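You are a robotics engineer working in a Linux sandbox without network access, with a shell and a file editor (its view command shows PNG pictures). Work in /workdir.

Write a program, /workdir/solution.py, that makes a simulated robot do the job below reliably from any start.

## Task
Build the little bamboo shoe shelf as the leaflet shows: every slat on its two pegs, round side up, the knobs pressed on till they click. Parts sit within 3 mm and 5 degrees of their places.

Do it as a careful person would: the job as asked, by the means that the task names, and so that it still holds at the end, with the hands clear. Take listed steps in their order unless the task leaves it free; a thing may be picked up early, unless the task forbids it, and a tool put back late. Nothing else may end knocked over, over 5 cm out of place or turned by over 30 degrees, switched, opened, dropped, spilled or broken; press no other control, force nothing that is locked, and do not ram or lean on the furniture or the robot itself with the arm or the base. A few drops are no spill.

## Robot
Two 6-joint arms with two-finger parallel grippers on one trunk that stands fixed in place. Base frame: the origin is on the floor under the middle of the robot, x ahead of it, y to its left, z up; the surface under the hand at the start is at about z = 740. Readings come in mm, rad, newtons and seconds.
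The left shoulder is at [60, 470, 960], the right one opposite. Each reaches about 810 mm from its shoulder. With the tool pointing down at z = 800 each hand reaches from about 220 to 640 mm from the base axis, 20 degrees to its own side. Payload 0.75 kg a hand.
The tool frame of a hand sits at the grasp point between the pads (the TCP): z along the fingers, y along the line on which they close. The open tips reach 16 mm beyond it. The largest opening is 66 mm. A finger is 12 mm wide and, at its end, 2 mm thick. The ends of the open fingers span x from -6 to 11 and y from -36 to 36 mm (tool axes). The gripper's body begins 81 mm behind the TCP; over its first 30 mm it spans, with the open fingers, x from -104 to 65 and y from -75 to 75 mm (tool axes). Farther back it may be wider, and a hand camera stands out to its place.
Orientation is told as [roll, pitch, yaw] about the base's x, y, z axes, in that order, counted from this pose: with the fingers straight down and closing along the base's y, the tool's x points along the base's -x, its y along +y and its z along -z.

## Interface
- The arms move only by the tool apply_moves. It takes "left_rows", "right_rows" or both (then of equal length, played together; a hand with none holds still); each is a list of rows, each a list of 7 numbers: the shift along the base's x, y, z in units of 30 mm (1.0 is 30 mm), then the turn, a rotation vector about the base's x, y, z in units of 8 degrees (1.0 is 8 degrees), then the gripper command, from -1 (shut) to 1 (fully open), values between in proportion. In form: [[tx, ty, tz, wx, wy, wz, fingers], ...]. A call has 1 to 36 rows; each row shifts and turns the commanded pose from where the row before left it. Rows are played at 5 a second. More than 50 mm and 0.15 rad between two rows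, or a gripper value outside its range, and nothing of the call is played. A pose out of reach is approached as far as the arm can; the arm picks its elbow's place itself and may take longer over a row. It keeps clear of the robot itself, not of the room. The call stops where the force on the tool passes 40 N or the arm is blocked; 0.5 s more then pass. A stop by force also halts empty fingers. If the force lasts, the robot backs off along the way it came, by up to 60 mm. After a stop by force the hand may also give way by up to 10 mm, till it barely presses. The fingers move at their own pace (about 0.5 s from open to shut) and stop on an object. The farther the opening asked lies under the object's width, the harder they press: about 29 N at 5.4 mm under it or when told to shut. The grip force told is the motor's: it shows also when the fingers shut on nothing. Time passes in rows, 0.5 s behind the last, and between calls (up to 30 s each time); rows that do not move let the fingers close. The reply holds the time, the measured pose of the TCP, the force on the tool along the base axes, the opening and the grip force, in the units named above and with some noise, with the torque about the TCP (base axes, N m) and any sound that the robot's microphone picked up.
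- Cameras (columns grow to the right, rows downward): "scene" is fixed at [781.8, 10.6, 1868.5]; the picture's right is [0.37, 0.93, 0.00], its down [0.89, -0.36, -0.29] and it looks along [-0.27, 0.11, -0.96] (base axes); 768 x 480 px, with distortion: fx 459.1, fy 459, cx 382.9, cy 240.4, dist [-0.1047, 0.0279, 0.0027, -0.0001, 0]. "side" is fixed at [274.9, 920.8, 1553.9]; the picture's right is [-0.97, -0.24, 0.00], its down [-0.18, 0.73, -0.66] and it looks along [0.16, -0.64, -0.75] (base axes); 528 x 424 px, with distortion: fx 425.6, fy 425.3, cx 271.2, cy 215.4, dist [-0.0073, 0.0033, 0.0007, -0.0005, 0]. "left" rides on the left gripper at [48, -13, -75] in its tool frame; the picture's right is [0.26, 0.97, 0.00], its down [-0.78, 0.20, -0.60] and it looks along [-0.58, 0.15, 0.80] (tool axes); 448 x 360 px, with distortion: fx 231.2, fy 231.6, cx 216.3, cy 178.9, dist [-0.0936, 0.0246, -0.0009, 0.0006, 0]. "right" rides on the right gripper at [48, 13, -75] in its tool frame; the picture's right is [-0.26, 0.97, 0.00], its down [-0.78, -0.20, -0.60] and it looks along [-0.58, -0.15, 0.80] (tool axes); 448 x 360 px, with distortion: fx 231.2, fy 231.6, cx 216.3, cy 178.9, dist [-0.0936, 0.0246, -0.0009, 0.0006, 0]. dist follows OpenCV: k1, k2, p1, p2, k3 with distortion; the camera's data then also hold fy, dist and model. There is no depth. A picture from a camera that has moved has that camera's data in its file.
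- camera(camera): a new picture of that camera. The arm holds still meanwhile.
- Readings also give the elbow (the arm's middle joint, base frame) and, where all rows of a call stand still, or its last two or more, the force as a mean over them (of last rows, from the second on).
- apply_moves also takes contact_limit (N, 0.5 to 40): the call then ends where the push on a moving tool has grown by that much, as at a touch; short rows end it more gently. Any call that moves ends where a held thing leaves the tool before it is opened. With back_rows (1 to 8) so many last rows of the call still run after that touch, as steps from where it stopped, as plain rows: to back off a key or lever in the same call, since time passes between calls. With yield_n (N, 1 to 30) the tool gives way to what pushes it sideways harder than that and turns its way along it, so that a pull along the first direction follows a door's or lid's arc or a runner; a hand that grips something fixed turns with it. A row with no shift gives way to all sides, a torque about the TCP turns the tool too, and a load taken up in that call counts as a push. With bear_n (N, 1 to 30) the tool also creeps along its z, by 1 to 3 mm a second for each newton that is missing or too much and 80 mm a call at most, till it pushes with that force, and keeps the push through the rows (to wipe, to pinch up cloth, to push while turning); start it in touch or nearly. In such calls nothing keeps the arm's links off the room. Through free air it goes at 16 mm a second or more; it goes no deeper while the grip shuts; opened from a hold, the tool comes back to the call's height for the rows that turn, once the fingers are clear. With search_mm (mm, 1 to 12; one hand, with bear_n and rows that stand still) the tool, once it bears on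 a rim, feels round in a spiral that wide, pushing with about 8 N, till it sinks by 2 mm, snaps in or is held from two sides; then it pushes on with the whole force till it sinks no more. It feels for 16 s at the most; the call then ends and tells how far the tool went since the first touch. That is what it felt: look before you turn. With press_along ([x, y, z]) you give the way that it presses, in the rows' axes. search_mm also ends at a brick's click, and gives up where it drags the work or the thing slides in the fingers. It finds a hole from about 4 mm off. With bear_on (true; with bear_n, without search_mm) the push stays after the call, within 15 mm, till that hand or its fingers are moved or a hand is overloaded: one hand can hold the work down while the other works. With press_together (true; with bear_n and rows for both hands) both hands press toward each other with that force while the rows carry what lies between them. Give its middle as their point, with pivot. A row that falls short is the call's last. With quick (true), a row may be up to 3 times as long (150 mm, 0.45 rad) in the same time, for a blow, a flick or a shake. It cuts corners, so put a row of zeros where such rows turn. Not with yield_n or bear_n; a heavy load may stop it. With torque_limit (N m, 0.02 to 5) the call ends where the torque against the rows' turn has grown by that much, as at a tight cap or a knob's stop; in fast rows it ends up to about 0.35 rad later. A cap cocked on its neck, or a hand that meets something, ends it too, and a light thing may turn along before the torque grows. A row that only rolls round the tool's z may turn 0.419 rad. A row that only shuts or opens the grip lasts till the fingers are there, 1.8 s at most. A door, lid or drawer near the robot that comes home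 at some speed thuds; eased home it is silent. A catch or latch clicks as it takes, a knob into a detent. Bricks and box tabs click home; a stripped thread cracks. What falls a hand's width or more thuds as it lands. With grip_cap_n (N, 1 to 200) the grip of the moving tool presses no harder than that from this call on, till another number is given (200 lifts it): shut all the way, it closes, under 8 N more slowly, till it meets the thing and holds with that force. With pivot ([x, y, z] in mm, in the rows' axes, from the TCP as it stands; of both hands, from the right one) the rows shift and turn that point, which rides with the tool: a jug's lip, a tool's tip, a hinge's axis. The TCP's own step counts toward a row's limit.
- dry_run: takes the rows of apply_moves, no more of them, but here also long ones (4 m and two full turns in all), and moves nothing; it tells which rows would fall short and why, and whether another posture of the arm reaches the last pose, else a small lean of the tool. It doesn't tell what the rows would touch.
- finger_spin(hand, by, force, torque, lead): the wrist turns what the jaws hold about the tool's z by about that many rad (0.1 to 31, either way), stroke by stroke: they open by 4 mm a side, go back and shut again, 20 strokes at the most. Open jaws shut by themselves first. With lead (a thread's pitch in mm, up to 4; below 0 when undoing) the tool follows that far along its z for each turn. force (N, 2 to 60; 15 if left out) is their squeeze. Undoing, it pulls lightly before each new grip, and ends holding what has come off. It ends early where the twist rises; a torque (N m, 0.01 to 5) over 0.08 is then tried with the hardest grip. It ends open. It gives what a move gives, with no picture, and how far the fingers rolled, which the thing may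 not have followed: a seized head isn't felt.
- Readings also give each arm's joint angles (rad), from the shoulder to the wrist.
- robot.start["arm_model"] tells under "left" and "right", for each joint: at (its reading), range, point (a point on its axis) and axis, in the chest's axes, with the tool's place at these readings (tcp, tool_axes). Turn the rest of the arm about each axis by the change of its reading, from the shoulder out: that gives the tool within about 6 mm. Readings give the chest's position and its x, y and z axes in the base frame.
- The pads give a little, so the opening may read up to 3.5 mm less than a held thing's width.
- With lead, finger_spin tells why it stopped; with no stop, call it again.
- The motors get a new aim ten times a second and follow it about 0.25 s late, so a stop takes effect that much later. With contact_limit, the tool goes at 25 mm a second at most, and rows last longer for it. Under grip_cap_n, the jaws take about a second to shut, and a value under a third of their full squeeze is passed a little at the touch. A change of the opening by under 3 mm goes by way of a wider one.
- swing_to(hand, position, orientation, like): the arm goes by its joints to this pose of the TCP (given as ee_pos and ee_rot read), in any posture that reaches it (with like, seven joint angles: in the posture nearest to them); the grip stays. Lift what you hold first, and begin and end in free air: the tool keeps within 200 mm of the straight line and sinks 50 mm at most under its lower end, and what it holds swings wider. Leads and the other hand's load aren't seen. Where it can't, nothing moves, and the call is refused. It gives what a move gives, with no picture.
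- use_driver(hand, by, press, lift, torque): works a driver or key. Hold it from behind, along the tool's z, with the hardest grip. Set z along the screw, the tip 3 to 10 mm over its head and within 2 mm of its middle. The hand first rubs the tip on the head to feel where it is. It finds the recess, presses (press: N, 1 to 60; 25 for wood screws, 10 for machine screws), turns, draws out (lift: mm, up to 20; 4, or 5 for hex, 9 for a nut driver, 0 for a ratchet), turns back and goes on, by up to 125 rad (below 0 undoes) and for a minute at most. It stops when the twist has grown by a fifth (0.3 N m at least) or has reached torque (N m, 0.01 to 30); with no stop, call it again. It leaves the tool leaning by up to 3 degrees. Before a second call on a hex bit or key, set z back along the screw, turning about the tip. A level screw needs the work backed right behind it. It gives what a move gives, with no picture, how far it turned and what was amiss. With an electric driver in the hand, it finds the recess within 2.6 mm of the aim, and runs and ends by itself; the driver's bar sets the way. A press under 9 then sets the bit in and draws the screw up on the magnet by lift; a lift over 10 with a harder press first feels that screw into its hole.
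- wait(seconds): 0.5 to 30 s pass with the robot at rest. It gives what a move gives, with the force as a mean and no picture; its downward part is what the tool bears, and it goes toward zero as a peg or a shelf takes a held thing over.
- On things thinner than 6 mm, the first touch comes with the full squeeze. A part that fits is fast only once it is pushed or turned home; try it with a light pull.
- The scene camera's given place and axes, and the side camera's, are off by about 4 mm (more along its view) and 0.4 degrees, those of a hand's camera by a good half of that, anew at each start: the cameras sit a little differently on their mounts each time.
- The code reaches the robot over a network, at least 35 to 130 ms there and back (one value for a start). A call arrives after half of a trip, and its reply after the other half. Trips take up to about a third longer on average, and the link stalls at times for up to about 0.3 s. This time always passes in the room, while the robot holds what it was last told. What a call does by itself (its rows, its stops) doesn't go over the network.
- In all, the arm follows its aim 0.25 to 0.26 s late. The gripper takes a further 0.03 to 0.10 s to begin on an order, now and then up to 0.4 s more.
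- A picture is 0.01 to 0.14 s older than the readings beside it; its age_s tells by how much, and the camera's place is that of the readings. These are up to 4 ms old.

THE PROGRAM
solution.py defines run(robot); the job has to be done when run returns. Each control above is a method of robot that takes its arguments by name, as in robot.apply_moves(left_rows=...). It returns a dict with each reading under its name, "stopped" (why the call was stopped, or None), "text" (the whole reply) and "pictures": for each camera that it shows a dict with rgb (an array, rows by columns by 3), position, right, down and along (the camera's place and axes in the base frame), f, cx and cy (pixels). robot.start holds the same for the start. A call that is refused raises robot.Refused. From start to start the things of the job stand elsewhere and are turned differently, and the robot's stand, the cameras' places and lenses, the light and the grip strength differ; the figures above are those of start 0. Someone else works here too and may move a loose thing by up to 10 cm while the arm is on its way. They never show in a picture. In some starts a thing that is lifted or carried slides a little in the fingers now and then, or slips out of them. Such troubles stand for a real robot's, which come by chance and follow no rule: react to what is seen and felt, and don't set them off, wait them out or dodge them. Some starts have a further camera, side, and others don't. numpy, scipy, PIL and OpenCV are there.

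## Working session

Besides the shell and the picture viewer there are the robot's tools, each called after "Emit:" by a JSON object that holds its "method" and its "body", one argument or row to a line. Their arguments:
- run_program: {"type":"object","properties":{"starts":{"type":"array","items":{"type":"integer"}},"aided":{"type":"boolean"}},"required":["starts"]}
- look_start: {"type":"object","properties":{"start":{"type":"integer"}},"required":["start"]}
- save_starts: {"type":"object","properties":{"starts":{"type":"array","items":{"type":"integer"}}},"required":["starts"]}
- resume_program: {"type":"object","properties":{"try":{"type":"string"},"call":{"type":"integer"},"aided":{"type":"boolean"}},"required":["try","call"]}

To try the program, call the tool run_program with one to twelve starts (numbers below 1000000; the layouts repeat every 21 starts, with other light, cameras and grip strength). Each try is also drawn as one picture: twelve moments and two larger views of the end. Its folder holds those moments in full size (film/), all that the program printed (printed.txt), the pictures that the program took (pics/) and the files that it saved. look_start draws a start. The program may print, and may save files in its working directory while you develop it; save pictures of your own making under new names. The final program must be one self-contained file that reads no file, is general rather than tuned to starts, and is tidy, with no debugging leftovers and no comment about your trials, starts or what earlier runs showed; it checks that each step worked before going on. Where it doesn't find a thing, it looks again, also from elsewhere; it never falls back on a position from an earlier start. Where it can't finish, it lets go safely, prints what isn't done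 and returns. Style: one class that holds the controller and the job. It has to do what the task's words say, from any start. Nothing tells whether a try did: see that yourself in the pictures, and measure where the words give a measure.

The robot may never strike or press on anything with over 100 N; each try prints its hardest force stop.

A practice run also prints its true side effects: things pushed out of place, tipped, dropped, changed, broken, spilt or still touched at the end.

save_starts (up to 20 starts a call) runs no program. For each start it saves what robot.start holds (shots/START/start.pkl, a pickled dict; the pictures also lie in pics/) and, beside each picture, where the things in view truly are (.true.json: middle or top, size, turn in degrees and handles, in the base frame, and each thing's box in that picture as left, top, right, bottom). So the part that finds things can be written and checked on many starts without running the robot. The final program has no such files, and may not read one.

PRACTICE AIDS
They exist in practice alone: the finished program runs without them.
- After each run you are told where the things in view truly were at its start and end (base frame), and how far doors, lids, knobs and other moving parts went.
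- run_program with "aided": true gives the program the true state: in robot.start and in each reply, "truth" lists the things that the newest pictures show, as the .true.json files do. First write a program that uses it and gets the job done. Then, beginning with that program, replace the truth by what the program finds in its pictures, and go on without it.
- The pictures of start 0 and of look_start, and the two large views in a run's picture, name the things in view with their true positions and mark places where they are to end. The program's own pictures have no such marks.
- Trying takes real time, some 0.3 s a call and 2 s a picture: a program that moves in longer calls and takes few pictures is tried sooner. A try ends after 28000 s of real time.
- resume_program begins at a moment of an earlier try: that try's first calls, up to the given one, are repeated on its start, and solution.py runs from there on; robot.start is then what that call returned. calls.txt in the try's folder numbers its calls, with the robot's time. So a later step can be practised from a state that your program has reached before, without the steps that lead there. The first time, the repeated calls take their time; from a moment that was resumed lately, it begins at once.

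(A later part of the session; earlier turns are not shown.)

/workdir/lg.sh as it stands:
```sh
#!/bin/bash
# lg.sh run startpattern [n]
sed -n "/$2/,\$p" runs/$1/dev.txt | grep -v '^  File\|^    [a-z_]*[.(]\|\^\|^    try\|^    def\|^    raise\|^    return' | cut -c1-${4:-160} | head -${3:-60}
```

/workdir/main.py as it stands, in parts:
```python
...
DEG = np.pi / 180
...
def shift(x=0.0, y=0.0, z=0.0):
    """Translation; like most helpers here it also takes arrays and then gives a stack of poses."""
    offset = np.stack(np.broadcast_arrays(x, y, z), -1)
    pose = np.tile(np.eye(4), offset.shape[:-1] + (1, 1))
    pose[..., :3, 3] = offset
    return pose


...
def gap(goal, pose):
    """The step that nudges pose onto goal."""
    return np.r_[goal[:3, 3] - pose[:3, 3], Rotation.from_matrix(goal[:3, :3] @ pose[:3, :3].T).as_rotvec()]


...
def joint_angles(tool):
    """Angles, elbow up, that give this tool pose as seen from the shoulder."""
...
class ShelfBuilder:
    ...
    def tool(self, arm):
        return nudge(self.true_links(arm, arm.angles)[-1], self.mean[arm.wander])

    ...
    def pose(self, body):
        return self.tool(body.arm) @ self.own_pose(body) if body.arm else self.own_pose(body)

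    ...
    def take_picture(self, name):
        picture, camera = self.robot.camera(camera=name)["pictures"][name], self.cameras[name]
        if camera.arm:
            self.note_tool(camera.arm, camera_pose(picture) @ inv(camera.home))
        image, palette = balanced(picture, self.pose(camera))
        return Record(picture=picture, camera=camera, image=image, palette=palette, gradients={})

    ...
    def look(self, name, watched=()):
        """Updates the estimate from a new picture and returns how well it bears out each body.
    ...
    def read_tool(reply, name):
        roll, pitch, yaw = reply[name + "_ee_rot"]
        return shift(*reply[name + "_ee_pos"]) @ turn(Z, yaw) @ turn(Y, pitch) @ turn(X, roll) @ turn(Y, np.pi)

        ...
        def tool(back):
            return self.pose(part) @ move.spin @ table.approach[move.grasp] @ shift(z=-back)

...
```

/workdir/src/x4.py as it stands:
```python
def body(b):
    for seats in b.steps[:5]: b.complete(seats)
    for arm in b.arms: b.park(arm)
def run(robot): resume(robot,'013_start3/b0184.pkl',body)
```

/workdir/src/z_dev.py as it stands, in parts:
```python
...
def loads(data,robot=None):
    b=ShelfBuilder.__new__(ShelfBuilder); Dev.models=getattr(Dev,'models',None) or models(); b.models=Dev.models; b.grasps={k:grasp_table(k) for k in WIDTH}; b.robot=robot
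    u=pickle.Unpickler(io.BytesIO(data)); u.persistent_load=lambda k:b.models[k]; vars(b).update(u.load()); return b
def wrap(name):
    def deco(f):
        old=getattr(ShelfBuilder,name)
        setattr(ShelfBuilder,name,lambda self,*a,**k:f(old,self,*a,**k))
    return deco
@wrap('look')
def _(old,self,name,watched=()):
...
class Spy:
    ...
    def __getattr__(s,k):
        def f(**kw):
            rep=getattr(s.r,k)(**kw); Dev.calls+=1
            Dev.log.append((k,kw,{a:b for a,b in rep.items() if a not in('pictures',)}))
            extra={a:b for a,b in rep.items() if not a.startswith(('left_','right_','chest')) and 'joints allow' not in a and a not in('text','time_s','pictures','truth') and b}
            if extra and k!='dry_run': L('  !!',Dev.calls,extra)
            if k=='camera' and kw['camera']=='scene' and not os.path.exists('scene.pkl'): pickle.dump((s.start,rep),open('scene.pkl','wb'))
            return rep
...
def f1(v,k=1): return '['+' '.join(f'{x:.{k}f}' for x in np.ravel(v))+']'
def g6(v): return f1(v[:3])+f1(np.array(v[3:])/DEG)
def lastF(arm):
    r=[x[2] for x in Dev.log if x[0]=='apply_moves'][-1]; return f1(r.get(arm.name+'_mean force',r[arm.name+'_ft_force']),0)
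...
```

View /workdir/v/a.png

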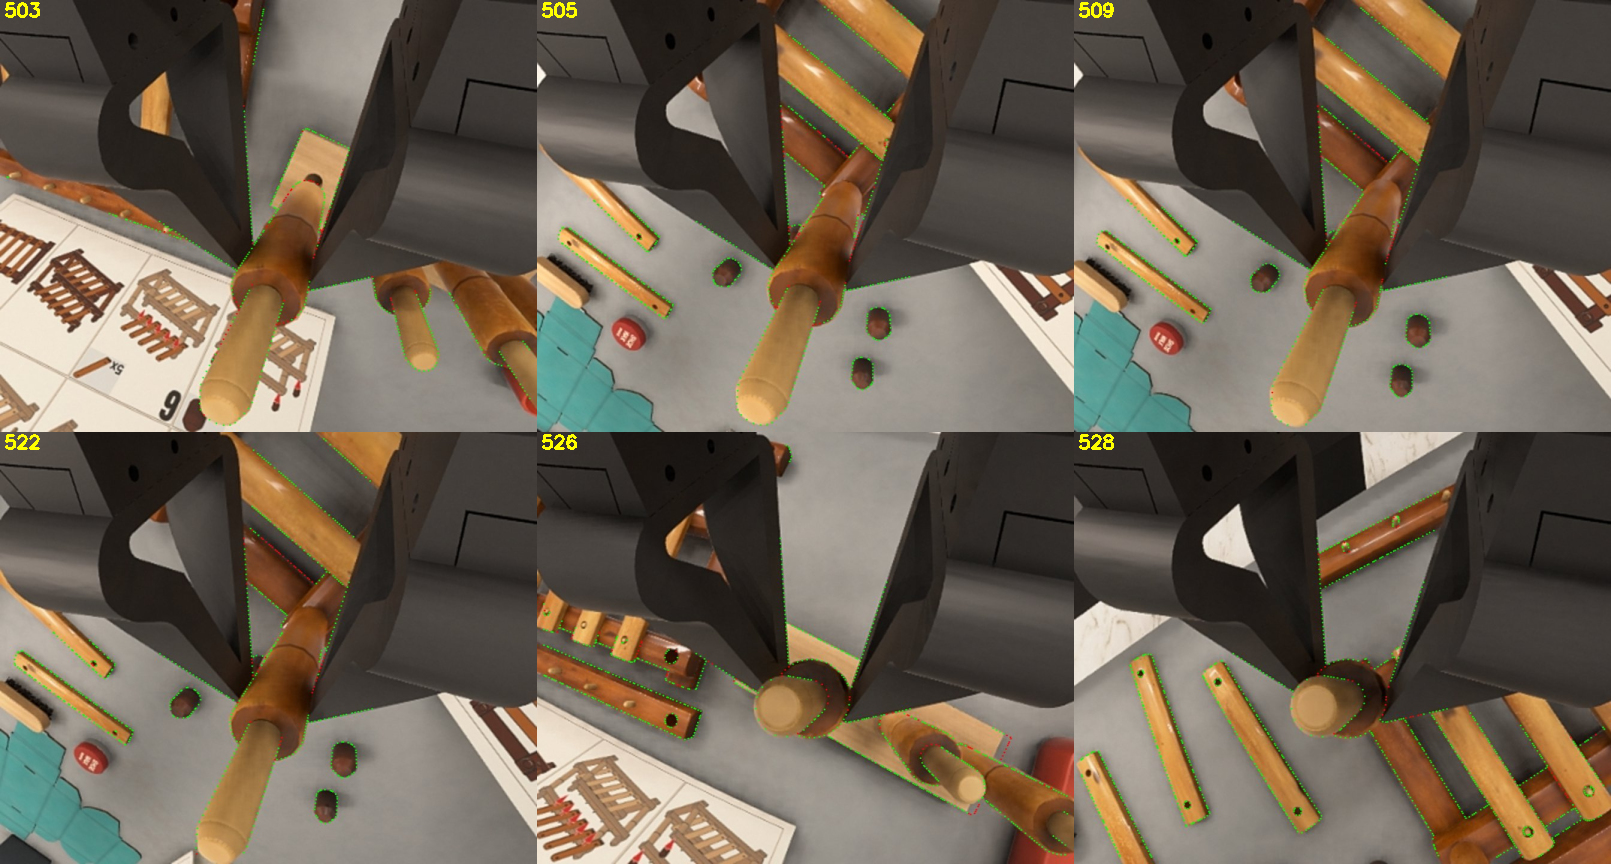

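```bash
cd /workdir; cat > t25.py <<'EOF'
exec(open('main.py').read())
import pickle,sys
np.set_printoptions(suppress=True,linewidth=200,precision=1,sign=' ',formatter={'float':lambda x:f'{x:6.1f}'})
run,c0,a,b=sys.argv[1],*map(int,sys.argv[2:5]); log=pickle.load(open(f'runs/{run}/calls.pkl','rb')); prev=None
for i,(k,kw,rep) in enumerate(log):
    if k!='apply_moves': continue
    h='left' if 'left_rows' in kw else 'right'; S=shift(60,470 if h=='left' else -470,960); T=ShelfBuilder.read_tool(rep,h); R=np.array(kw[h+'_rows'])
    if a<=c0+i+1<=b:
        print(c0+i+1,len(R),f't{rep["time_s"]-pt:.1f}','cmd',R[:,:3].sum(0)*30,R[:,3:6].sum(0)*8*DEG*1000,'got',gap(T,prev)[:3],'dq',1000*(joint_angles(inv(S)@T)-joint_angles(inv(S)@prev)),rep[h+'_ft_force'])
    prev=T; pt=rep['time_s']
EOF
python3 t25.py 014_start3 184 273 305
```

```text
273 4 t2.4 cmd [   8.8    3.9   16.0] [ -35.1  -26.6   28.1] got [   4.4    4.3  -13.8] dq [   5.4   -7.3   61.3   18.6  -52.8  -25.0] [11.6, -25.2, 0.3]
275 14 t4.6 cmd [  -5.4   -3.0  -28.9] [  28.7   13.1  -10.5] got [  -0.1   -4.7    4.1] dq [  -3.4    2.6  -12.7    1.6   -9.7    1.2] [2.0, -1.4, 3.4]
276 13 t3.2 cmd [  -1.7    2.6   -4.5] [   7.7    4.5    0.8] got [  -1.7    3.2  -10.5] dq [   1.4   -1.9   33.7   -4.2  -16.6   -1.6] [4.5, -9.7, 3.4]
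277 17 t4.0 cmd [  -0.3    0.0    2.6] [  -0.7   -3.2    0.8] got [  -1.4    0.3    1.7] dq [  -4.3   -5.9    6.3   10.2    1.1   -8.3] [-4.3, 10.6, -1.8]
278 17 t4.0 cmd [   0.4   -0.1    1.3] [  -2.0    0.2   -0.7] got [   1.7   -1.2    7.6] dq [   1.5   -0.9  -21.2   -1.5   13.4    1.2] [-0.4, 2.3, 1.7]
280 12 t5.0 cmd [   0.2   -0.3   -3.5] [  33.5   29.3   13.4] got [  -0.7    0.0   -4.3] dq [   1.9   55.4 -106.5  -20.2   94.5   13.8] [-10.2, 20.4, -1.1]
281 15 t3.6 cmd [  -0.4    0.7   -0.1] [   1.6   -2.8    4.0] got [  -0.5    0.0    0.2] dq [  -2.0    6.5  -14.5    3.7   13.9   -8.3] [-11.3, 20.7, -0.4]
283 13 t4.3 cmd [   1.6   -0.8    0.9] [   1.0   -0.8   12.3] got [  -0.2    0.1   -4.4] dq [  -2.5    3.5    7.9    9.3   -7.8  -18.9] [5.1, -9.1, 2.9]
284 18 t4.3 cmd [   0.0    0.4    3.1] [   1.2    0.6   -0.8] got [   1.8    0.5    6.0] dq [   3.6    9.9  -40.7   -6.1   34.2   12.8] [-2.4, 6.2, 1.1]
285 14 t3.4 cmd [  -1.1    0.1   -1.1] [  -1.5   -1.3    0.3] got [  -2.6    0.2   -1.8] dq [  -4.7  -17.9   42.2    7.0  -27.2  -13.0] [2.8, -3.6, 3.6]
287 5 t2.8 cmd [   5.2   -0.1   -3.4] [  10.7   17.3    6.8] got [   2.6   -2.0   -3.3] dq [   5.6   43.9  -78.6  -16.0   44.0   17.3] [-11.8, 21.2, -1.6]
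289 4 t2.5 cmd [  -0.2    0.2    9.7] [  -0.9    0.0   -0.5] got [  -0.6    1.2    1.9] dq [   0.5    3.9  -16.4   -3.1   21.3   -0.0] [-2.7, 5.0, -1.6]
291 8 t3.4 cmd [  -2.1   -3.6   26.7] [ -24.5  -13.9    7.2] got [   1.5   -1.5   14.8] dq [  -2.5   37.7 -122.1    7.8   82.8    2.6] [8.5, -15.6, 1.5]
292 12 t3.0 cmd [  -2.0    1.1   -9.8] [   7.9    9.7   -4.6] got [  -2.3    0.7   -6.1] dq [   0.5  -20.9   59.3   -9.4  -33.8    4.3] [-5.1, 11.1, -4.2]
293 12 t3.0 cmd [  -0.3    0.7   -4.2] [   5.1    2.4    2.6] got [  -2.1    1.5  -11.3] dq [  -2.9    9.8   13.8    4.0   -2.6   -7.4] [9.8, -20.0, 0.8]
294 10 t2.8 cmd [   0.7   -0.1    2.2] [  -5.0   -1.7    0.4] got [   1.4   -1.2    3.9] dq [   1.2    1.8  -14.2   -0.7    2.6   -3.2] [6.0, -11.4, -1.3]
296 11 t3.9 cmd [   0.9    0.9    0.9] [  19.5   23.2   -6.7] got [  -0.5    1.6   -0.7] dq [   6.7   60.5 -126.2  -25.8   91.3   30.8] [-2.7, 6.6, -5.0]
297 11 t2.8 cmd [   0.2    0.3    0.9] [   1.4   -3.6    2.9] got [   3.9   -1.6   21.1] dq [   1.7   34.4 -131.8    6.7   64.6    6.8] [-2.7, 7.2, -0.2]
298 15 t3.7 cmd [  -1.9    0.7  -11.9] [  16.6    9.7   -1.3] got [  -1.4    0.6  -14.8] dq [  -0.7   22.1    0.0   -2.6    1.6    1.3] [0.8, 0.1, 2.0]
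299 10 t2.6 cmd [  -1.0    0.4   -2.5] [   3.7    1.7   -0.2] got [  -0.5    0.9    1.6] dq [  -0.1  -37.1   68.9    0.9  -31.5   -4.9] [1.5, -2.9, 2.7]
301 11 t4.6 cmd [  -4.1    7.1  -34.5] [  59.3   44.0  -15.4] got [  -3.2    3.1   -6.9] dq [   1.6  -53.9  125.9  -11.3  -56.2   15.4] [-0.7, 1.8, 14.2]
302 11 t2.8 cmd [  -0.6    1.2   -0.4] [   6.7    8.8    4.4] got [  -1.1    0.6   -0.2] dq [  -0.8   -1.4    2.2   -0.9    4.3   -7.1] [5.0, -11.2, 18.1]
303 11 t2.9 cmd [  -0.2    1.3   -0.4] [   3.8    4.5   -0.6] got [  -0.1    0.7   -0.1] dq [   2.4   26.4  -54.9   -8.1   38.4    8.8] [-5.7, 11.5, 12.1]
304 12 t3.0 cmd [   0.5   -0.4   -0.1] [  -0.1   -1.6    0.8] got [  -0.1   -0.9   -0.1] dq [  -2.9  -14.0   30.4    8.1  -23.1   -5.8] [-5.3, 8.8, 10.9]
```

```bash
cd /workdir; ./lg.sh 014_start3 'PUT c195' 90 150 | grep -v 'look#' | sed '/PICK/,$d' | grep -v 'load moved \[[-0.12 ]*\]\[[-0.12 ]*\]'
```

```text
PUT c195 post25 frame[68 -145 18] cost 2.0
   travel left c195-197 q[-0.85 0.97 0.79 -0.40 0.44 -2.66] left [1.1 1.9 9.7][0.4 -1.6 0.6]
   load moved [-0.0 0.2 0.6][-0.0 0.1 -0.1] open 22.3
    to c199 [3.1 1.7 -4.9][0.2 -1.6 0.8] left [-1.7 0.9 3.1][-0.4 -0.0 -0.1] F[1 0 2]
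   load moved [0.1 0.1 0.3][-0.0 0.1 -0.0] open 22.3
    ease c200-203 [-0.5 0.1 -2.3]>[-1.1 1.5 -0.7][0.5 1.1 -2.9][-0.2 -0.2 0.4][0.3 0.0 -0.0]
    to c205 [1.2 -1.5 -6.2][0.3 0.2 -0.0] left [-1.1 2.0 -7.6][0.4 -0.0 -0.1] F[-2 2 3]
   load moved [0.2 0.1 0.2][-0.1 0.6 -0.1] open 22.3
   SEAT off [0.4 -2.5 19.3] F[-2 2 3]
    to c207 [0.0 0.0 6.7][0.0 0.0 0.0] left [-2.3 4.3 -4.3][0.2 0.3 0.6] F[-4 4 -4]
   load moved [-0.2 -0.0 -0.0][-0.0 -0.6 0.2] open 22.3
    ease c208-212 [-0.6 3.3 -7.9]>[-5.9 -2.4 0.9][0.6 1.5 1.1][0.6 -0.1 0.7][1.0 0.5 0.8][-0.1 -0.4 0.0]
   load moved [0.3 0.1 -0.0][0.1 -0.2 0.1] open 22.3
    ease c213-216 [2.3 -1.0 1.8]>[-1.1 0.8 -0.9][-1.9 -0.4 0.6][0.0 0.1 0.6][0.0 0.2 0.1]
   load moved [0.3 -0.1 0.1][-0.0 -0.6 -0.2] open 22.3
    ease c217-221 [1.1 -1.2 1.6]>[-1.4 1.6 -3.8][0.7 1.4 -0.0][-0.3 1.3 0.5][-1.2 -0.3 0.5][0.2 0.1 -0.2]
   load moved [0.0 -0.0 0.0][-0.0 -0.5 0.0] open 22.3
    to c223 [0.0 -1.7 -6.4][-0.5 -0.2 -0.1] left [-0.9 1.1 -7.7][0.1 0.1 -0.0] F[3 -3 5]
   load moved [-0.1 -0.1 -0.3][-0.1 -1.5 0.3] open 22.3
   SEAT off [-1.0 3.7 19.3] F[3 -3 5]
    to c225 [0.0 0.0 6.7][0.0 0.0 0.0] left [-0.6 2.8 1.3][-0.1 -0.4 0.3] F[-1 2 -5]
    ease c226-229 [0.8 0.1 -2.9]>[-2.6 0.4 0.1][-1.1 -0.4 0.2][0.4 -0.5 0.1][0.1 0.0 0.0]
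   load moved [0.1 -0.0 -0.0][-0.1 -0.4 -0.0] open 22.2
    ease c230-233 [1.4 -1.9 1.3]>[0.5 2.1 -3.1][0.5 0.6 0.1][-0.2 0.3 0.2][0.3 0.1 -0.4]
    ease c234-238 [1.0 -1.3 1.5]>[0.9 1.8 -2.4][-0.6 0.7 -0.2][-1.2 0.3 -0.1][-1.1 -0.3 0.0][0.3 -0.0 -0.1]
   load moved [0.1 -0.0 0.0][-0.1 -0.3 0.0] open 22.2
    to c240 [-0.1 -1.6 -6.6][-0.1 -0.1 -0.1] left [-0.7 2.6 -6.4][-0.0 0.0 0.5] F[-8 8 6]
   load moved [-0.0 -0.0 -0.0][-0.0 -0.3 0.1] open 22.2
   SEAT off [-0.8 -0.2 18.2] F[-8 8 6]
    to c242 [0.0 0.0 7.8][0.0 0.0 0.0] left [-1.4 2.6 3.0][-0.1 -0.5 -0.0] F[-2 3 -5]
    ease c243-245 [0.8 2.8 -0.8]>[-1.2 -0.2 -0.1][0.9 -0.0 -0.2][0.0 0.1 -0.2]
    ease c246-249 [2.1 -1.6 1.2]>[-1.6 0.4 -0.2][-2.0 0.1 0.0][0.9 -0.2 -0.2][0.1 0.0 0.1]
    ease c250-253 [2.4 -1.4 1.3]>[-0.2 2.2 -1.0][-1.8 0.4 -0.3][-0.2 -0.3 -0.2][0.1 0.1 0.0]
    to c255 [1.1 -1.9 -6.7][-0.1 0.2 -0.0] left [-0.1 2.0 -2.5][0.0 0.1 0.4] F[-11 9 4]
    to c256 [-0.1 2.0 -9.5][0.0 0.1 0.4] left [0.5 0.6 -1.3][0.1 -0.1 0.0] F[3 -1 5]
    to c257 [0.5 0.6 -8.3][0.1 -0.1 0.0] left [0.6 0.5 -4.7][0.2 0.1 -0.1] F[-0 2 7]
   SEAT off [-0.5 -0.1 2.0] F[-0 2 7]
   opening 34 c259 -> 34.2 0.0
    to c260 [-25.4 41.4 25.7][0.0 0.0 0.0] left [-2.9 -0.3 6.8][-0.5 -0.3 -0.2] F[9 -9 -9]
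   sight moved [0.3 0.0 0.4][0.1 -0.3 0.1] seat [0.1 -0.1 0.3][0.1 -0.3 0.0]
```

```bash
cd /workdir; cat > dv.py <<'EOF'
exec(open('/workdir/main.py').read()); _src=open('/workdir/src/z_dev.py').read()
exec(_src[:_src.index("@wrap('look')")]+_src[_src.index("def f1("):_src.index("def lastF")])
class Fake:
    def __init__(s,pic,name): s.p={name:pic}
    def camera(s,camera): return {'pictures':s.p}
def st(run,n):
    before,pic,name,w=pickle.load(open(f'/workdir/runs/{run}/st/{n:03d}.pkl','rb')); b=loads(before,Fake(pic,name))
    by={p.number:p for p in b.parts}; return b,name,[(by[k],s) for k,s in w]
EOF
cat > t26.py <<'EOF'
exec(open('dv.py').read())
for n in (512,513,517,518,519):
    b,name,w=st('014_start3',n); arm=b.arms[0]; q=arm.angles.copy(); T=b.tool(arm); P=b.pose(arm.load); F=b.pose(b.frame)
    v=b.take_picture(name); T1=b.tool(arm)
    b.look(name,w); print(n,(arm.angles-q)*1000,g6(gap(T1,T)),g6(gap(b.tool(arm),T1)),g6(gap(b.pose(arm.load),P)),g6(gap(b.pose(b.frame),F)),v.picture.get('age_s'))
EOF
python3 t26.py; grep 'look#51[2-9]' runs/014_start3/dev.txt
```

```text
512 [ -0.05  -7.54  19.15 -10.61  -9.95  12.06] [-1.0 1.7 -1.4][0.1 -0.0 0.1] [0.0 0.1 -0.0][0.0 -0.0 0.0] [-2.1 5.0 -1.4][1.5 0.5 -0.1] [0.0 -0.0 0.0][-0.0 0.0 -0.0] 0.013
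513 [ -0.21  -8.45  21.1  -14.14 -10.6   15.71] [-1.3 1.5 -1.4][0.1 -0.0 0.0] [-0.0 -0.2 0.3][-0.0 -0.0 -0.0] [-1.6 2.0 -1.1][0.3 0.1 -0.1] [-0.1 -0.0 0.0][-0.0 0.0 0.0] 0.045
517 [ -0.09  -8.03  18.93 -16.66  -6.86  18.71] [-1.3 1.8 -1.3][0.2 0.0 0.0] [0.0 -0.1 0.2][0.0 -0.0 0.0] [-1.5 2.6 -1.2][0.5 0.1 -0.1] [-0.1 -0.1 0.0][-0.0 0.0 0.0] 0.029
518 [-1.02 -6.93 17.04 -5.28 -8.14  6.63] [-1.3 1.4 -1.4][0.2 0.0 0.1] [-0.2 -0.1 0.1][0.0 0.0 -0.0] [-1.4 1.7 -1.4][0.2 0.0 -0.0] [-0.1 -0.0 0.0][-0.0 0.0 0.0] 0.018
519 [ -0.29  -6.09  15.01 -14.82  -4.72  16.11] [-1.3 1.4 -1.4][0.2 0.1 -0.0] [0.1 0.1 -0.0][0.0 -0.0 0.0] [-1.1 1.7 -1.4][0.1 -0.0 -0.1] [-0.0 -0.0 -0.0][-0.0 0.0 0.0] 0.017
  look#512 c224 left agree 0.97 n11 post25:0.92/0.92/118 1.8s
  look#513 c226 left agree 0.97 n11 post25:0.89/0.88/123 1.9s
  look#514 c230 left agree 0.96 n11 post25:0.92/0.91/119 2.4s
  look#515 c234 left agree 0.96 n11 post25:0.97/0.96/120 2.1s
  look#516 c239 left agree 0.96 n11 post25:0.96/0.95/118 2.2s
  look#517 c241 left agree 0.95 n11 post25:0.95/0.93/119 2.1s
  look#518 c243 left agree 0.96 n11 post25:0.91/0.90/121 2.7s
  look#519 c246 left agree 0.95 n11 post25:0.96/0.95/115 2.0s
```

```bash
cd /workdir; ls; wc -l src/*; cat mk.sh rs.sh lg.sh; cat src/a_geometry.py
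```

```text
__pycache__
ba0.py
ba1.pkl
ba1.py
core.py
dv.py
e.py
lg.sh
lib0.py
main.py
mk.sh
mont.py
ov.py
pics
rs.sh
runs
shots
solution.py
src
start0
sub.py
t1.py
t10.py
t11.py
t12.py
t13.py
t14.py
t15.py
t16.py
t17.py
t18.py
t19.py
t2.py
t20.py
t21.py
t22.py
t23.py
t24.py
t25.py
t26.py
t3.py
t4.py
t5.py
t6.pkl
t6.py
t7.py
t8.py
t9.py
v
vis.py
  290 src/a_geometry.py
  226 src/b_vision.py
  293 src/c_state.py
   91 src/d_motion.py
   75 src/e_survey.py
  154 src/f_plan.py
  217 src/g_job.py
   13 src/x1.py
    2 src/x2.py
   15 src/x3.py
    4 src/x4.py
  107 src/z_dev.py
 1487 total
#!/bin/bash
cd /workdir/src; cat [a-h]_*.py > ../main.py; cat ../main.py z_dev.py $1 > ../solution.py; python3 -m py_compile ../solution.py
#!/bin/bash
cat > src/x4.py <<EOT
def body(b):
    for seats in b.steps[:${2:-5}]: b.complete(seats)
    for arm in b.arms: b.park(arm)
def run(robot): resume(robot,'$1',body)
EOT
./mk.sh x4.py
#!/bin/bash
# lg.sh run startpattern [n]
sed -n "/$2/,\$p" runs/$1/dev.txt | grep -v '^  File\|^    [a-z_]*[.(]\|\^\|^    try\|^    def\|^    raise\|^    return' | cut -c1-${4:-160} | head -${3:-60}
"""Builds the little bamboo shoe shelf with two soft arms.

The arms' readings are too rough for pegs and holes, so every picture is compared, edge by edge,
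with models of the parts. One Kalman filter keeps the poses of the parts, the mounts of the cameras
and the errors of the arms. Lengths are in mm, angles in rad, poses are 4 x 4 matrices.
"""
from itertools import product
from types import SimpleNamespace as Record

import cv2
import numpy as np
from numpy.linalg import inv, norm, solve
from scipy.ndimage import gaussian_filter1d
from scipy.spatial import ConvexHull
from scipy.spatial.transform import Rotation

X, Y, Z = range(3)
DEG = np.pi / 180
TABLE_Z = 740.0

# A part's origin is the middle of its underside. Slats run along x, rails along y, posts along z.
RAIL_X, HOLE_Y, PEG_PITCH = 68.0, 145.0, 50.0
FRAME_TOP, RAIL_TOP, PEG_LENGTH = 35.6, 19.8, 10.3
POST_FOOT, POST_SHOULDER, POST_LENGTH = 18.0, 125.7, 163.5
HOLDER_PITCH, HOLDER_TOP = 56.0, 25.0
WIDTH = {"slat": 23.4, "rail": 26.5, "post": 23.1, "knob": 22.5}
MARKS = {"slat": [(-RAIL_X, 0, 0), (RAIL_X, 0, 0)], "rail": [(0, -HOLE_Y, 0), (0, HOLE_Y, 0)],
         "post": [(0, 0, 0)], "knob": [(0, 0, 0)]}

UPPER_ARM, ELBOW_OFFSET, FOREARM, HAND_LENGTH = 300.0, 59.5, 300.0, 199.7
STRAIGHT_ELBOW = np.arctan2(ELBOW_OFFSET, UPPER_ARM)
JOINT_LOW = np.array([-2.9, -1.4, STRAIGHT_ELBOW + 0.25, -2.9, 0.25, -2.98])
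JOINT_HIGH = np.array([2.9, 1.15, 2.9, 2.9, 2.13, 2.98])
FRICTION = np.array([3.3, 21, 6, 3, 4, 5]) / 1000
RUN_UP = np.array([4, 14, 9, 7, 7, 7]) / 1000
FULL_OPENING = 66.0


# ---------------------------------------------------------------- poses

def shift(x=0.0, y=0.0, z=0.0):
    """Translation; like most helpers here it also takes arrays and then gives a stack of poses."""
    offset = np.stack(np.broadcast_arrays(x, y, z), -1)
    pose = np.tile(np.eye(4), offset.shape[:-1] + (1, 1))
    pose[..., :3, 3] = offset
    return pose


def turn(axis, angle):
    pose = shift(np.zeros(np.shape(angle)))
    i, j = (axis + 1) % 3, (axis + 2) % 3
    pose[..., i, i] = pose[..., j, j] = np.cos(angle)
    pose[..., j, i], pose[..., i, j] = np.sin(angle), -np.sin(angle)
    return pose


def flat(x, y, yaw, z=TABLE_Z):
    return shift(x, y, z) @ turn(Z, yaw)


def heading(pose):
    return np.arctan2(pose[1, 0] - pose[0, 1], pose[0, 0] + pose[1, 1])


def apply(pose, points):
    return np.asarray(points, float) @ np.swapaxes(pose[..., :3, :3], -1, -2) + pose[..., None, :3, 3]


def nudge(pose, step):
    """Shifts a pose by step[:3] and turns it about its own origin by the rotation vector step[3:]."""
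    step = np.asarray(step, float)
    result = shift(*(pose[:3, 3] + step[..., :3]).T)
    result[..., :3, :3] = Rotation.from_rotvec(step[..., 3:]).as_matrix() @ pose[:3, :3]
    return result


def gap(goal, pose):
    """The step that nudges pose onto goal."""
    return np.r_[goal[:3, 3] - pose[:3, 3], Rotation.from_matrix(goal[:3, :3] @ pose[:3, :3].T).as_rotvec()]


def to_twist(point, axes=np.eye(3)):
    """Maps a small step, taken at a point in the given axes, to a twist about the base's origin."""
    return np.block([[axes, np.cross(point, axes.T).T], [np.zeros((3, 3)), axes]])


def unit(vectors):
    return vectors / norm(vectors, axis=-1, keepdims=True)


# ---------------------------------------------------------------- arm

def links(angles):
    """Frames of the six joints and of the tool, seen from the shoulder."""
    offsets = [shift(), shift(), shift(ELBOW_OFFSET, 0, UPPER_ARM), shift(z=FOREARM), shift(), shift()]
    frames = [shift()]
    for offset, axis, angle in zip(offsets, (Z, Y, Y, Z, Y, Z), np.moveaxis(angles, -1, 0)):
        frames.append(frames[-1] @ offset @ turn(axis, angle))
    return frames[1:] + [frames[-1] @ shift(z=HAND_LENGTH)]


def joint_angles(tool):
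    """Angles, elbow up, that give this tool pose as seen from the shoulder."""
    x, y, z = np.moveaxis(tool[..., :3, 3] - HAND_LENGTH * tool[..., :3, 2], -1, 0)
    upper = np.hypot(UPPER_ARM, ELBOW_OFFSET)
    bend = np.arccos(np.clip((x * x + y * y + z * z - upper ** 2 - FOREARM ** 2) / (2 * upper * FOREARM), -1, 1))
    waist = np.arctan2(y, x)
    lean = np.arctan2(np.hypot(x, y), z) - np.arctan2(FOREARM * np.sin(bend), upper + FOREARM * np.cos(bend))
    wrist = turn(Y, -lean - bend) @ turn(Z, -waist) @ tool
    return np.stack([waist, lean - STRAIGHT_ELBOW, bend + STRAIGHT_ELBOW,
                     np.arctan2(wrist[..., 1, 2], wrist[..., 0, 2]), np.arccos(np.clip(wrist[..., 2, 2], -1, 1)),
                     np.arctan2(wrist[..., 2, 1], -wrist[..., 2, 0])], -1)


def joint_axes(frames):
    return [frame[..., :3, axis] for frame, axis in zip(frames, (Z, Y, Y, Z, Y, Z))]


def gravity_torques(angles):
    """Rough torques (N m) that the arm's own weight puts on its joints."""
    frames = links(angles)
    places = [frame[..., :3, 3] for frame in frames]
    masses = [(1, 0.8, (places[1] + places[2]) / 2), (2, 0.8, (places[2] + places[3]) / 2), (4, 0.6, places[4]),
              (5, 0.55, apply(frames[6], [[-10, 0, -85]])[..., 0, :])]
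    return np.stack([sum((axis * np.cross(centre - places[joint], [0, 0, -0.00981 * mass])).sum(-1)
                         for last, mass, centre in masses if joint <= last)
                     for joint, axis in enumerate(joint_axes(frames))], -1)


def hand_balls(side, opening):
    """Balls (x, y, z, radius, margin wanted) that cover a hand, in its tool frame."""
    finger = [(x, y, z, radius, 1) for xs, y, z, radius in (
        ((0, 8), 1, 15.5, 1), ((-1.5, 8.5), 2.6, 9, 2.2), ((-3, 8.5), 4.5, 2, 3.5), ((-4.5, 9), 6.5, -7, 4.5),
        ((-7, 10.5), 9, -19, 6), ((-12, 13), 13, -34, 9), ((-15, 18), 14, -56, 12)) for x in xs]
    balls = [(x, way * (y + opening / 2), z, radius, margin) for x, y, z, radius, margin in finger for way in (-1, 1)]
    balls += [(x, y, -91, 20, 5) for x in (-12, 12) for y in (-60, -30, 0, 30, 60)]
    balls += [(-82, 0, -103, 30, 5), (-50, 0, -100, 22, 5), (53, -13 * side, -82, 20, 5), (35, -13 * side, -98, 18, 5)]
    return np.array(balls + [(0, 0, z, 42, 8) for z in (-135, -168, -200)], float)


def ball_gaps(centres, radii, boxes):
    """Distance of each ball from the nearest of the boxes (pose, half size), up to 40."""
    gaps, points = np.full(centres.shape[:-1], 40.0), centres.reshape(-1, 3)
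    low, high = points.min(0) - 40 - radii.max(), points.max(0) + 40 + radii.max()
    for pose, half in boxes:
        extent = np.abs(pose[:3, :3]) @ half
        if (pose[:3, 3] + extent > low).all() and (pose[:3, 3] - extent < high).all():
            beyond = np.abs((centres - pose[:3, 3]) @ pose[:3, :3]) - half
            gaps = np.minimum(gaps, norm(np.maximum(beyond, 0), axis=-1) + np.minimum(beyond.max(-1), 0) - radii)
    return gaps


# ---------------------------------------------------------------- ways to hold the parts

PAD = np.array([3.8, 0, 12.0])
FINGER_END = 16.5
BACK_OFF = 55.0


def grasp_table(kind):
    """Tool poses in the part's frame, as approached and as held once the jaws have squared the part up.

    A tilt turns the tool about its closing line; a skew or lean turns that line, for parts at the edge of reach.
    """
    options = {
        "slat": [*product(range(-60, 61, 15), (-36, -24, -12, 0, 12, 24, 33, 40), [0], [0]),
                 *product(range(-60, 61, 30), (-36, 24, 33, 40), (-44, -32, -20, 20, 32, 44), [0])],
        "rail": [*product(range(-75, 76, 15), (-36, -24, -12, 0, 12, 24, 33, 40), [0], [0]),
                 *product(range(-75, 76, 25), (-36, 24, 33, 40), [0], (-18, -12, -6, 6, 12, 18))],
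        "post": [*product([112], (-58, -45, -30, -15, 0, 10, 19), [0], [0]), *product([95], (0, 12, 24), [0], [0]),
                 *product([78], (12, 24, 32), [0], [0])],
        "knob": [*product([0], (-36, -24, -12, 0, 12, 24, 32, 38, 44), [0], [0])],
    }[kind]
    offset, tilt, skew, lean = (np.array(options) * [1, DEG, DEG, DEG]).T
    opening = (WIDTH[kind] + 12 * np.abs(np.sin(skew))) / np.cos(skew) + 11
    down = turn(Y, np.pi - tilt)
    if kind in ("post", "knob"):
        held = approach = shift(z=offset + (kind == "knob") * 10) @ down @ shift(*-PAD)
        cost = np.square(tilt / 0.5) + (kind == "post") * (112 - offset) / 40
    else:
        spot = turn(Z, np.pi / 2 * (kind == "rail")) @ shift(offset, 0, 1.2 + 2 * (kind == "rail") + 5 * abs(np.sin(tilt)))
        tip = down @ shift(-PAD[X], 0, -FINGER_END)
        held = spot @ tip
        approach = spot @ shift(z=opening / 2 * np.abs(np.sin(lean))) @ turn(Z, skew) @ turn(X, lean) @ tip
        cost = np.square(tilt / 0.45) + np.square((offset + 30 * (kind == "slat")) / 45)
        cost += 3 * ((skew != 0) | (lean != 0)) + np.square(skew / 0.4) + np.square(lean / 0.15)
    spins = turn(Z, np.arange(0, 360, 15 if kind in ("post", "knob") else 180) * DEG)
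    return Record(approach=approach, held=held, opening=opening, cost=cost, skew=skew, lean=lean, spins=spins)


# ---------------------------------------------------------------- models of the parts

TABLE, DARK, LIGHT, PEG, HOLE, POST, KNOB, BLOCK, FINGER = range(9)
COLOURS = np.array([(128, 128, 128), (125, 62, 27), (200, 142, 60), (167, 130, 77), (32, 20, 12),
                    (150, 88, 32), (62, 38, 30), (170, 132, 82), (34, 34, 34)], float)


def contrast(inner, outer):
    """Channel weights that best tell two colours apart under changing light; zeros if they look alike."""
    spread = sum(colour[:, :, None] * colour[:, None] for colour in (inner, outer)) / 16 + 64 * np.eye(3) + 64
    weights = solve(spread, (inner - outer)[..., None])[..., 0]
    strength = (weights * (inner - outer)).sum(1, keepdims=True)
    return weights * (strength > 3) / np.maximum(strength, 3)


def lathe(profile, x=0.0, y=0.0, z=0.0, sides=16):
    stretch = 2 / (1 + np.cos(np.pi / sides))
    return np.array([(x + stretch * radius * np.cos(angle), y + stretch * radius * np.sin(angle), z + height)
                     for radius, height in profile for angle in np.arange(sides) * 2 * np.pi / sides])


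def beam(profile, half_length, axis, across=0.0, z=0.0):
    points = np.array([(end * half_length, across + side * width, z + height)
                       for width, height in profile for side in (-1, 1) for end in (-1, 1)])
    return points if axis == X else points[:, [1, 0, 2]]


def rail_solids(x=0.0, z=0.0):
    profile = [(12.6, 0), (13.23, 0.64), (13.23, 13.5), (12.3, 16.2), (10.6, 17.3), (2, 19.6)]
    holes = [(lathe([(6.4, 19.5), (6.4, 19.7)], x, end * HOLE_Y, z, 20), HOLE) for end in (-1, 1)]
    pegs = [(lathe([(2.56, 18.6), (2.56, 28.1), (1.92, 30.15)], x, k * PEG_PITCH, z, 12), PEG) for k in range(-2, 3)]
    return [(beam(profile, 161.5, Y, x, z), DARK)] + holes + pegs


def finger_solids(way):
    blade = [(x, y, 16) for x in (-1.1, 8.7) for y in (0, 1.8)]
    blade += [(x, y, -38) for x in (-19.4, 20.5) for y in (4.7, 21.8)]
    root = [(x, y, z) for x, z in ((22, -34), (30, -45), (30, -58), (24, -90), (-27, -90), (-27, -50), (-21, -34))
            for y in (4, 25)]
    return [(np.array(blade) * [1, way, 1], FINGER), (np.array(root, float) * [1, way, 1], None)]


def box_balls(centre, half):
    """Balls (x, y, z, radius, margin wanted) in a row along a box."""
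    radius, way = np.median(half), np.eye(3)[half.argmax()]
    length = half.max() - radius
    return [(*(centre + way * at), radius, 2) for at in np.linspace(-length, length, 2 + int(length / 9))]


def model(solids, boxes=()):
    """A shape made of convex solids (corners, material), with points along all edges that may show.

    A solid without material only hides things. The boxes (centre, half size) are what the hands avoid.
    """
    shape = Record(solids=[], boxes=np.array(boxes, float).reshape(-1, 2, 3))
    samples = []
    for number, (corners, material) in enumerate(solids):
        hull = ConvexHull(corners)
        centre = (corners.min(0) + corners.max(0)) / 2
        shape.solids.append(Record(planes=np.unique(hull.equations.round(4), axis=0), corners=corners,
                                   centre=centre, radius=norm(corners - centre, axis=1).max(),
                                   material=FINGER if material is None else material))
        normals, girth = hull.equations[:, :3], np.median(np.ptp(corners, axis=0))
        for face, corner in product(range(len(normals)), range(3)):
            other = hull.neighbors[face, corner]
            start, end = corners[np.delete(hull.simplices[face], corner)]
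            length = norm(end - start)
            if material is not None and other > face and length > 0.5 and normals[face] @ normals[other] < 0.99999:
                count = max(1, round(length / 1.5))
                samples += [np.r_[start + (k + 0.5) / count * (end - start), (end - start) / length,
                                  normals[face], normals[other], number, material, girth] for k in range(count)]
    shape.samples, shape.balls = np.array(samples), np.array([ball for box in shape.boxes for ball in box_balls(*box)])
    return shape


def models():
    cross_bar = [(14, 0), (14.6, 0.64), (14.6, 11.2), (12.7, 13.2), (9.3, 14.1)]
    slat = [(11.7, 0), (11.7, 5.03), (10.05, 6.8), (7, 7.7), (2, 8.37)]
    post = [(lathe([(11.54, POST_FOOT), (11.54, POST_SHOULDER)], sides=24), POST),
            (lathe([(5.33, POST_SHOULDER - 1), (5.33, POST_LENGTH - 3.8), (3.76, POST_LENGTH)]), PEG),
            (lathe([(3.76, 0), (5.33, 3.8), (5.33, POST_FOOT + 1)]), PEG)]
    return {
        "frame": model(rail_solids(-RAIL_X, 15.7) + rail_solids(RAIL_X, 15.7)
                       + [(beam(cross_bar, 93.7, X, end * HOLE_Y), DARK) for end in (-1, 1)],
                       [box for way in (-1, 1) for box in (((way * RAIL_X, 0, 18), (13.5, 162, 18)),
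                                                           ((way * RAIL_X, 0, 41), (3, 103, 5)),
                                                           ((0, way * HOLE_Y, 8), (94, 15, 8)))]),
        "rail": model(rail_solids(), [((0, 0, 10), (13.3, 162, 10)), ((0, 0, 25), (3, 103, 5))]),
        "slat": model([(beam(slat, 84.8, X), LIGHT)]
                      + [(lathe([(3.33, 8.2), (3.33, 8.5)], end * RAIL_X), HOLE) for end in (-1, 1)],
                      [((0, 0, 4.2), (85, 11.7, 4.2))]),
        "post": model(post, [((0, 0, 72), (11.5, 11.5, 54)), ((0, 0, 82), (5.4, 5.4, 82))]),
        "knob": model([(lathe([(11.24, 0), (11.24, 19.8), (5.3, 27.8)], sides=24), KNOB)],
                      [((0, 0, 14), (11.2, 11.2, 14))]),
        "holder": model([(beam([(33.7, 0), (33.7, HOLDER_TOP)], 111, Y), BLOCK)], [((0, 0, 12.5), (34, 111, 12.5))]),
        "finger-": model(finger_solids(-1)),
        "finger+": model(finger_solids(1)),
    }
```

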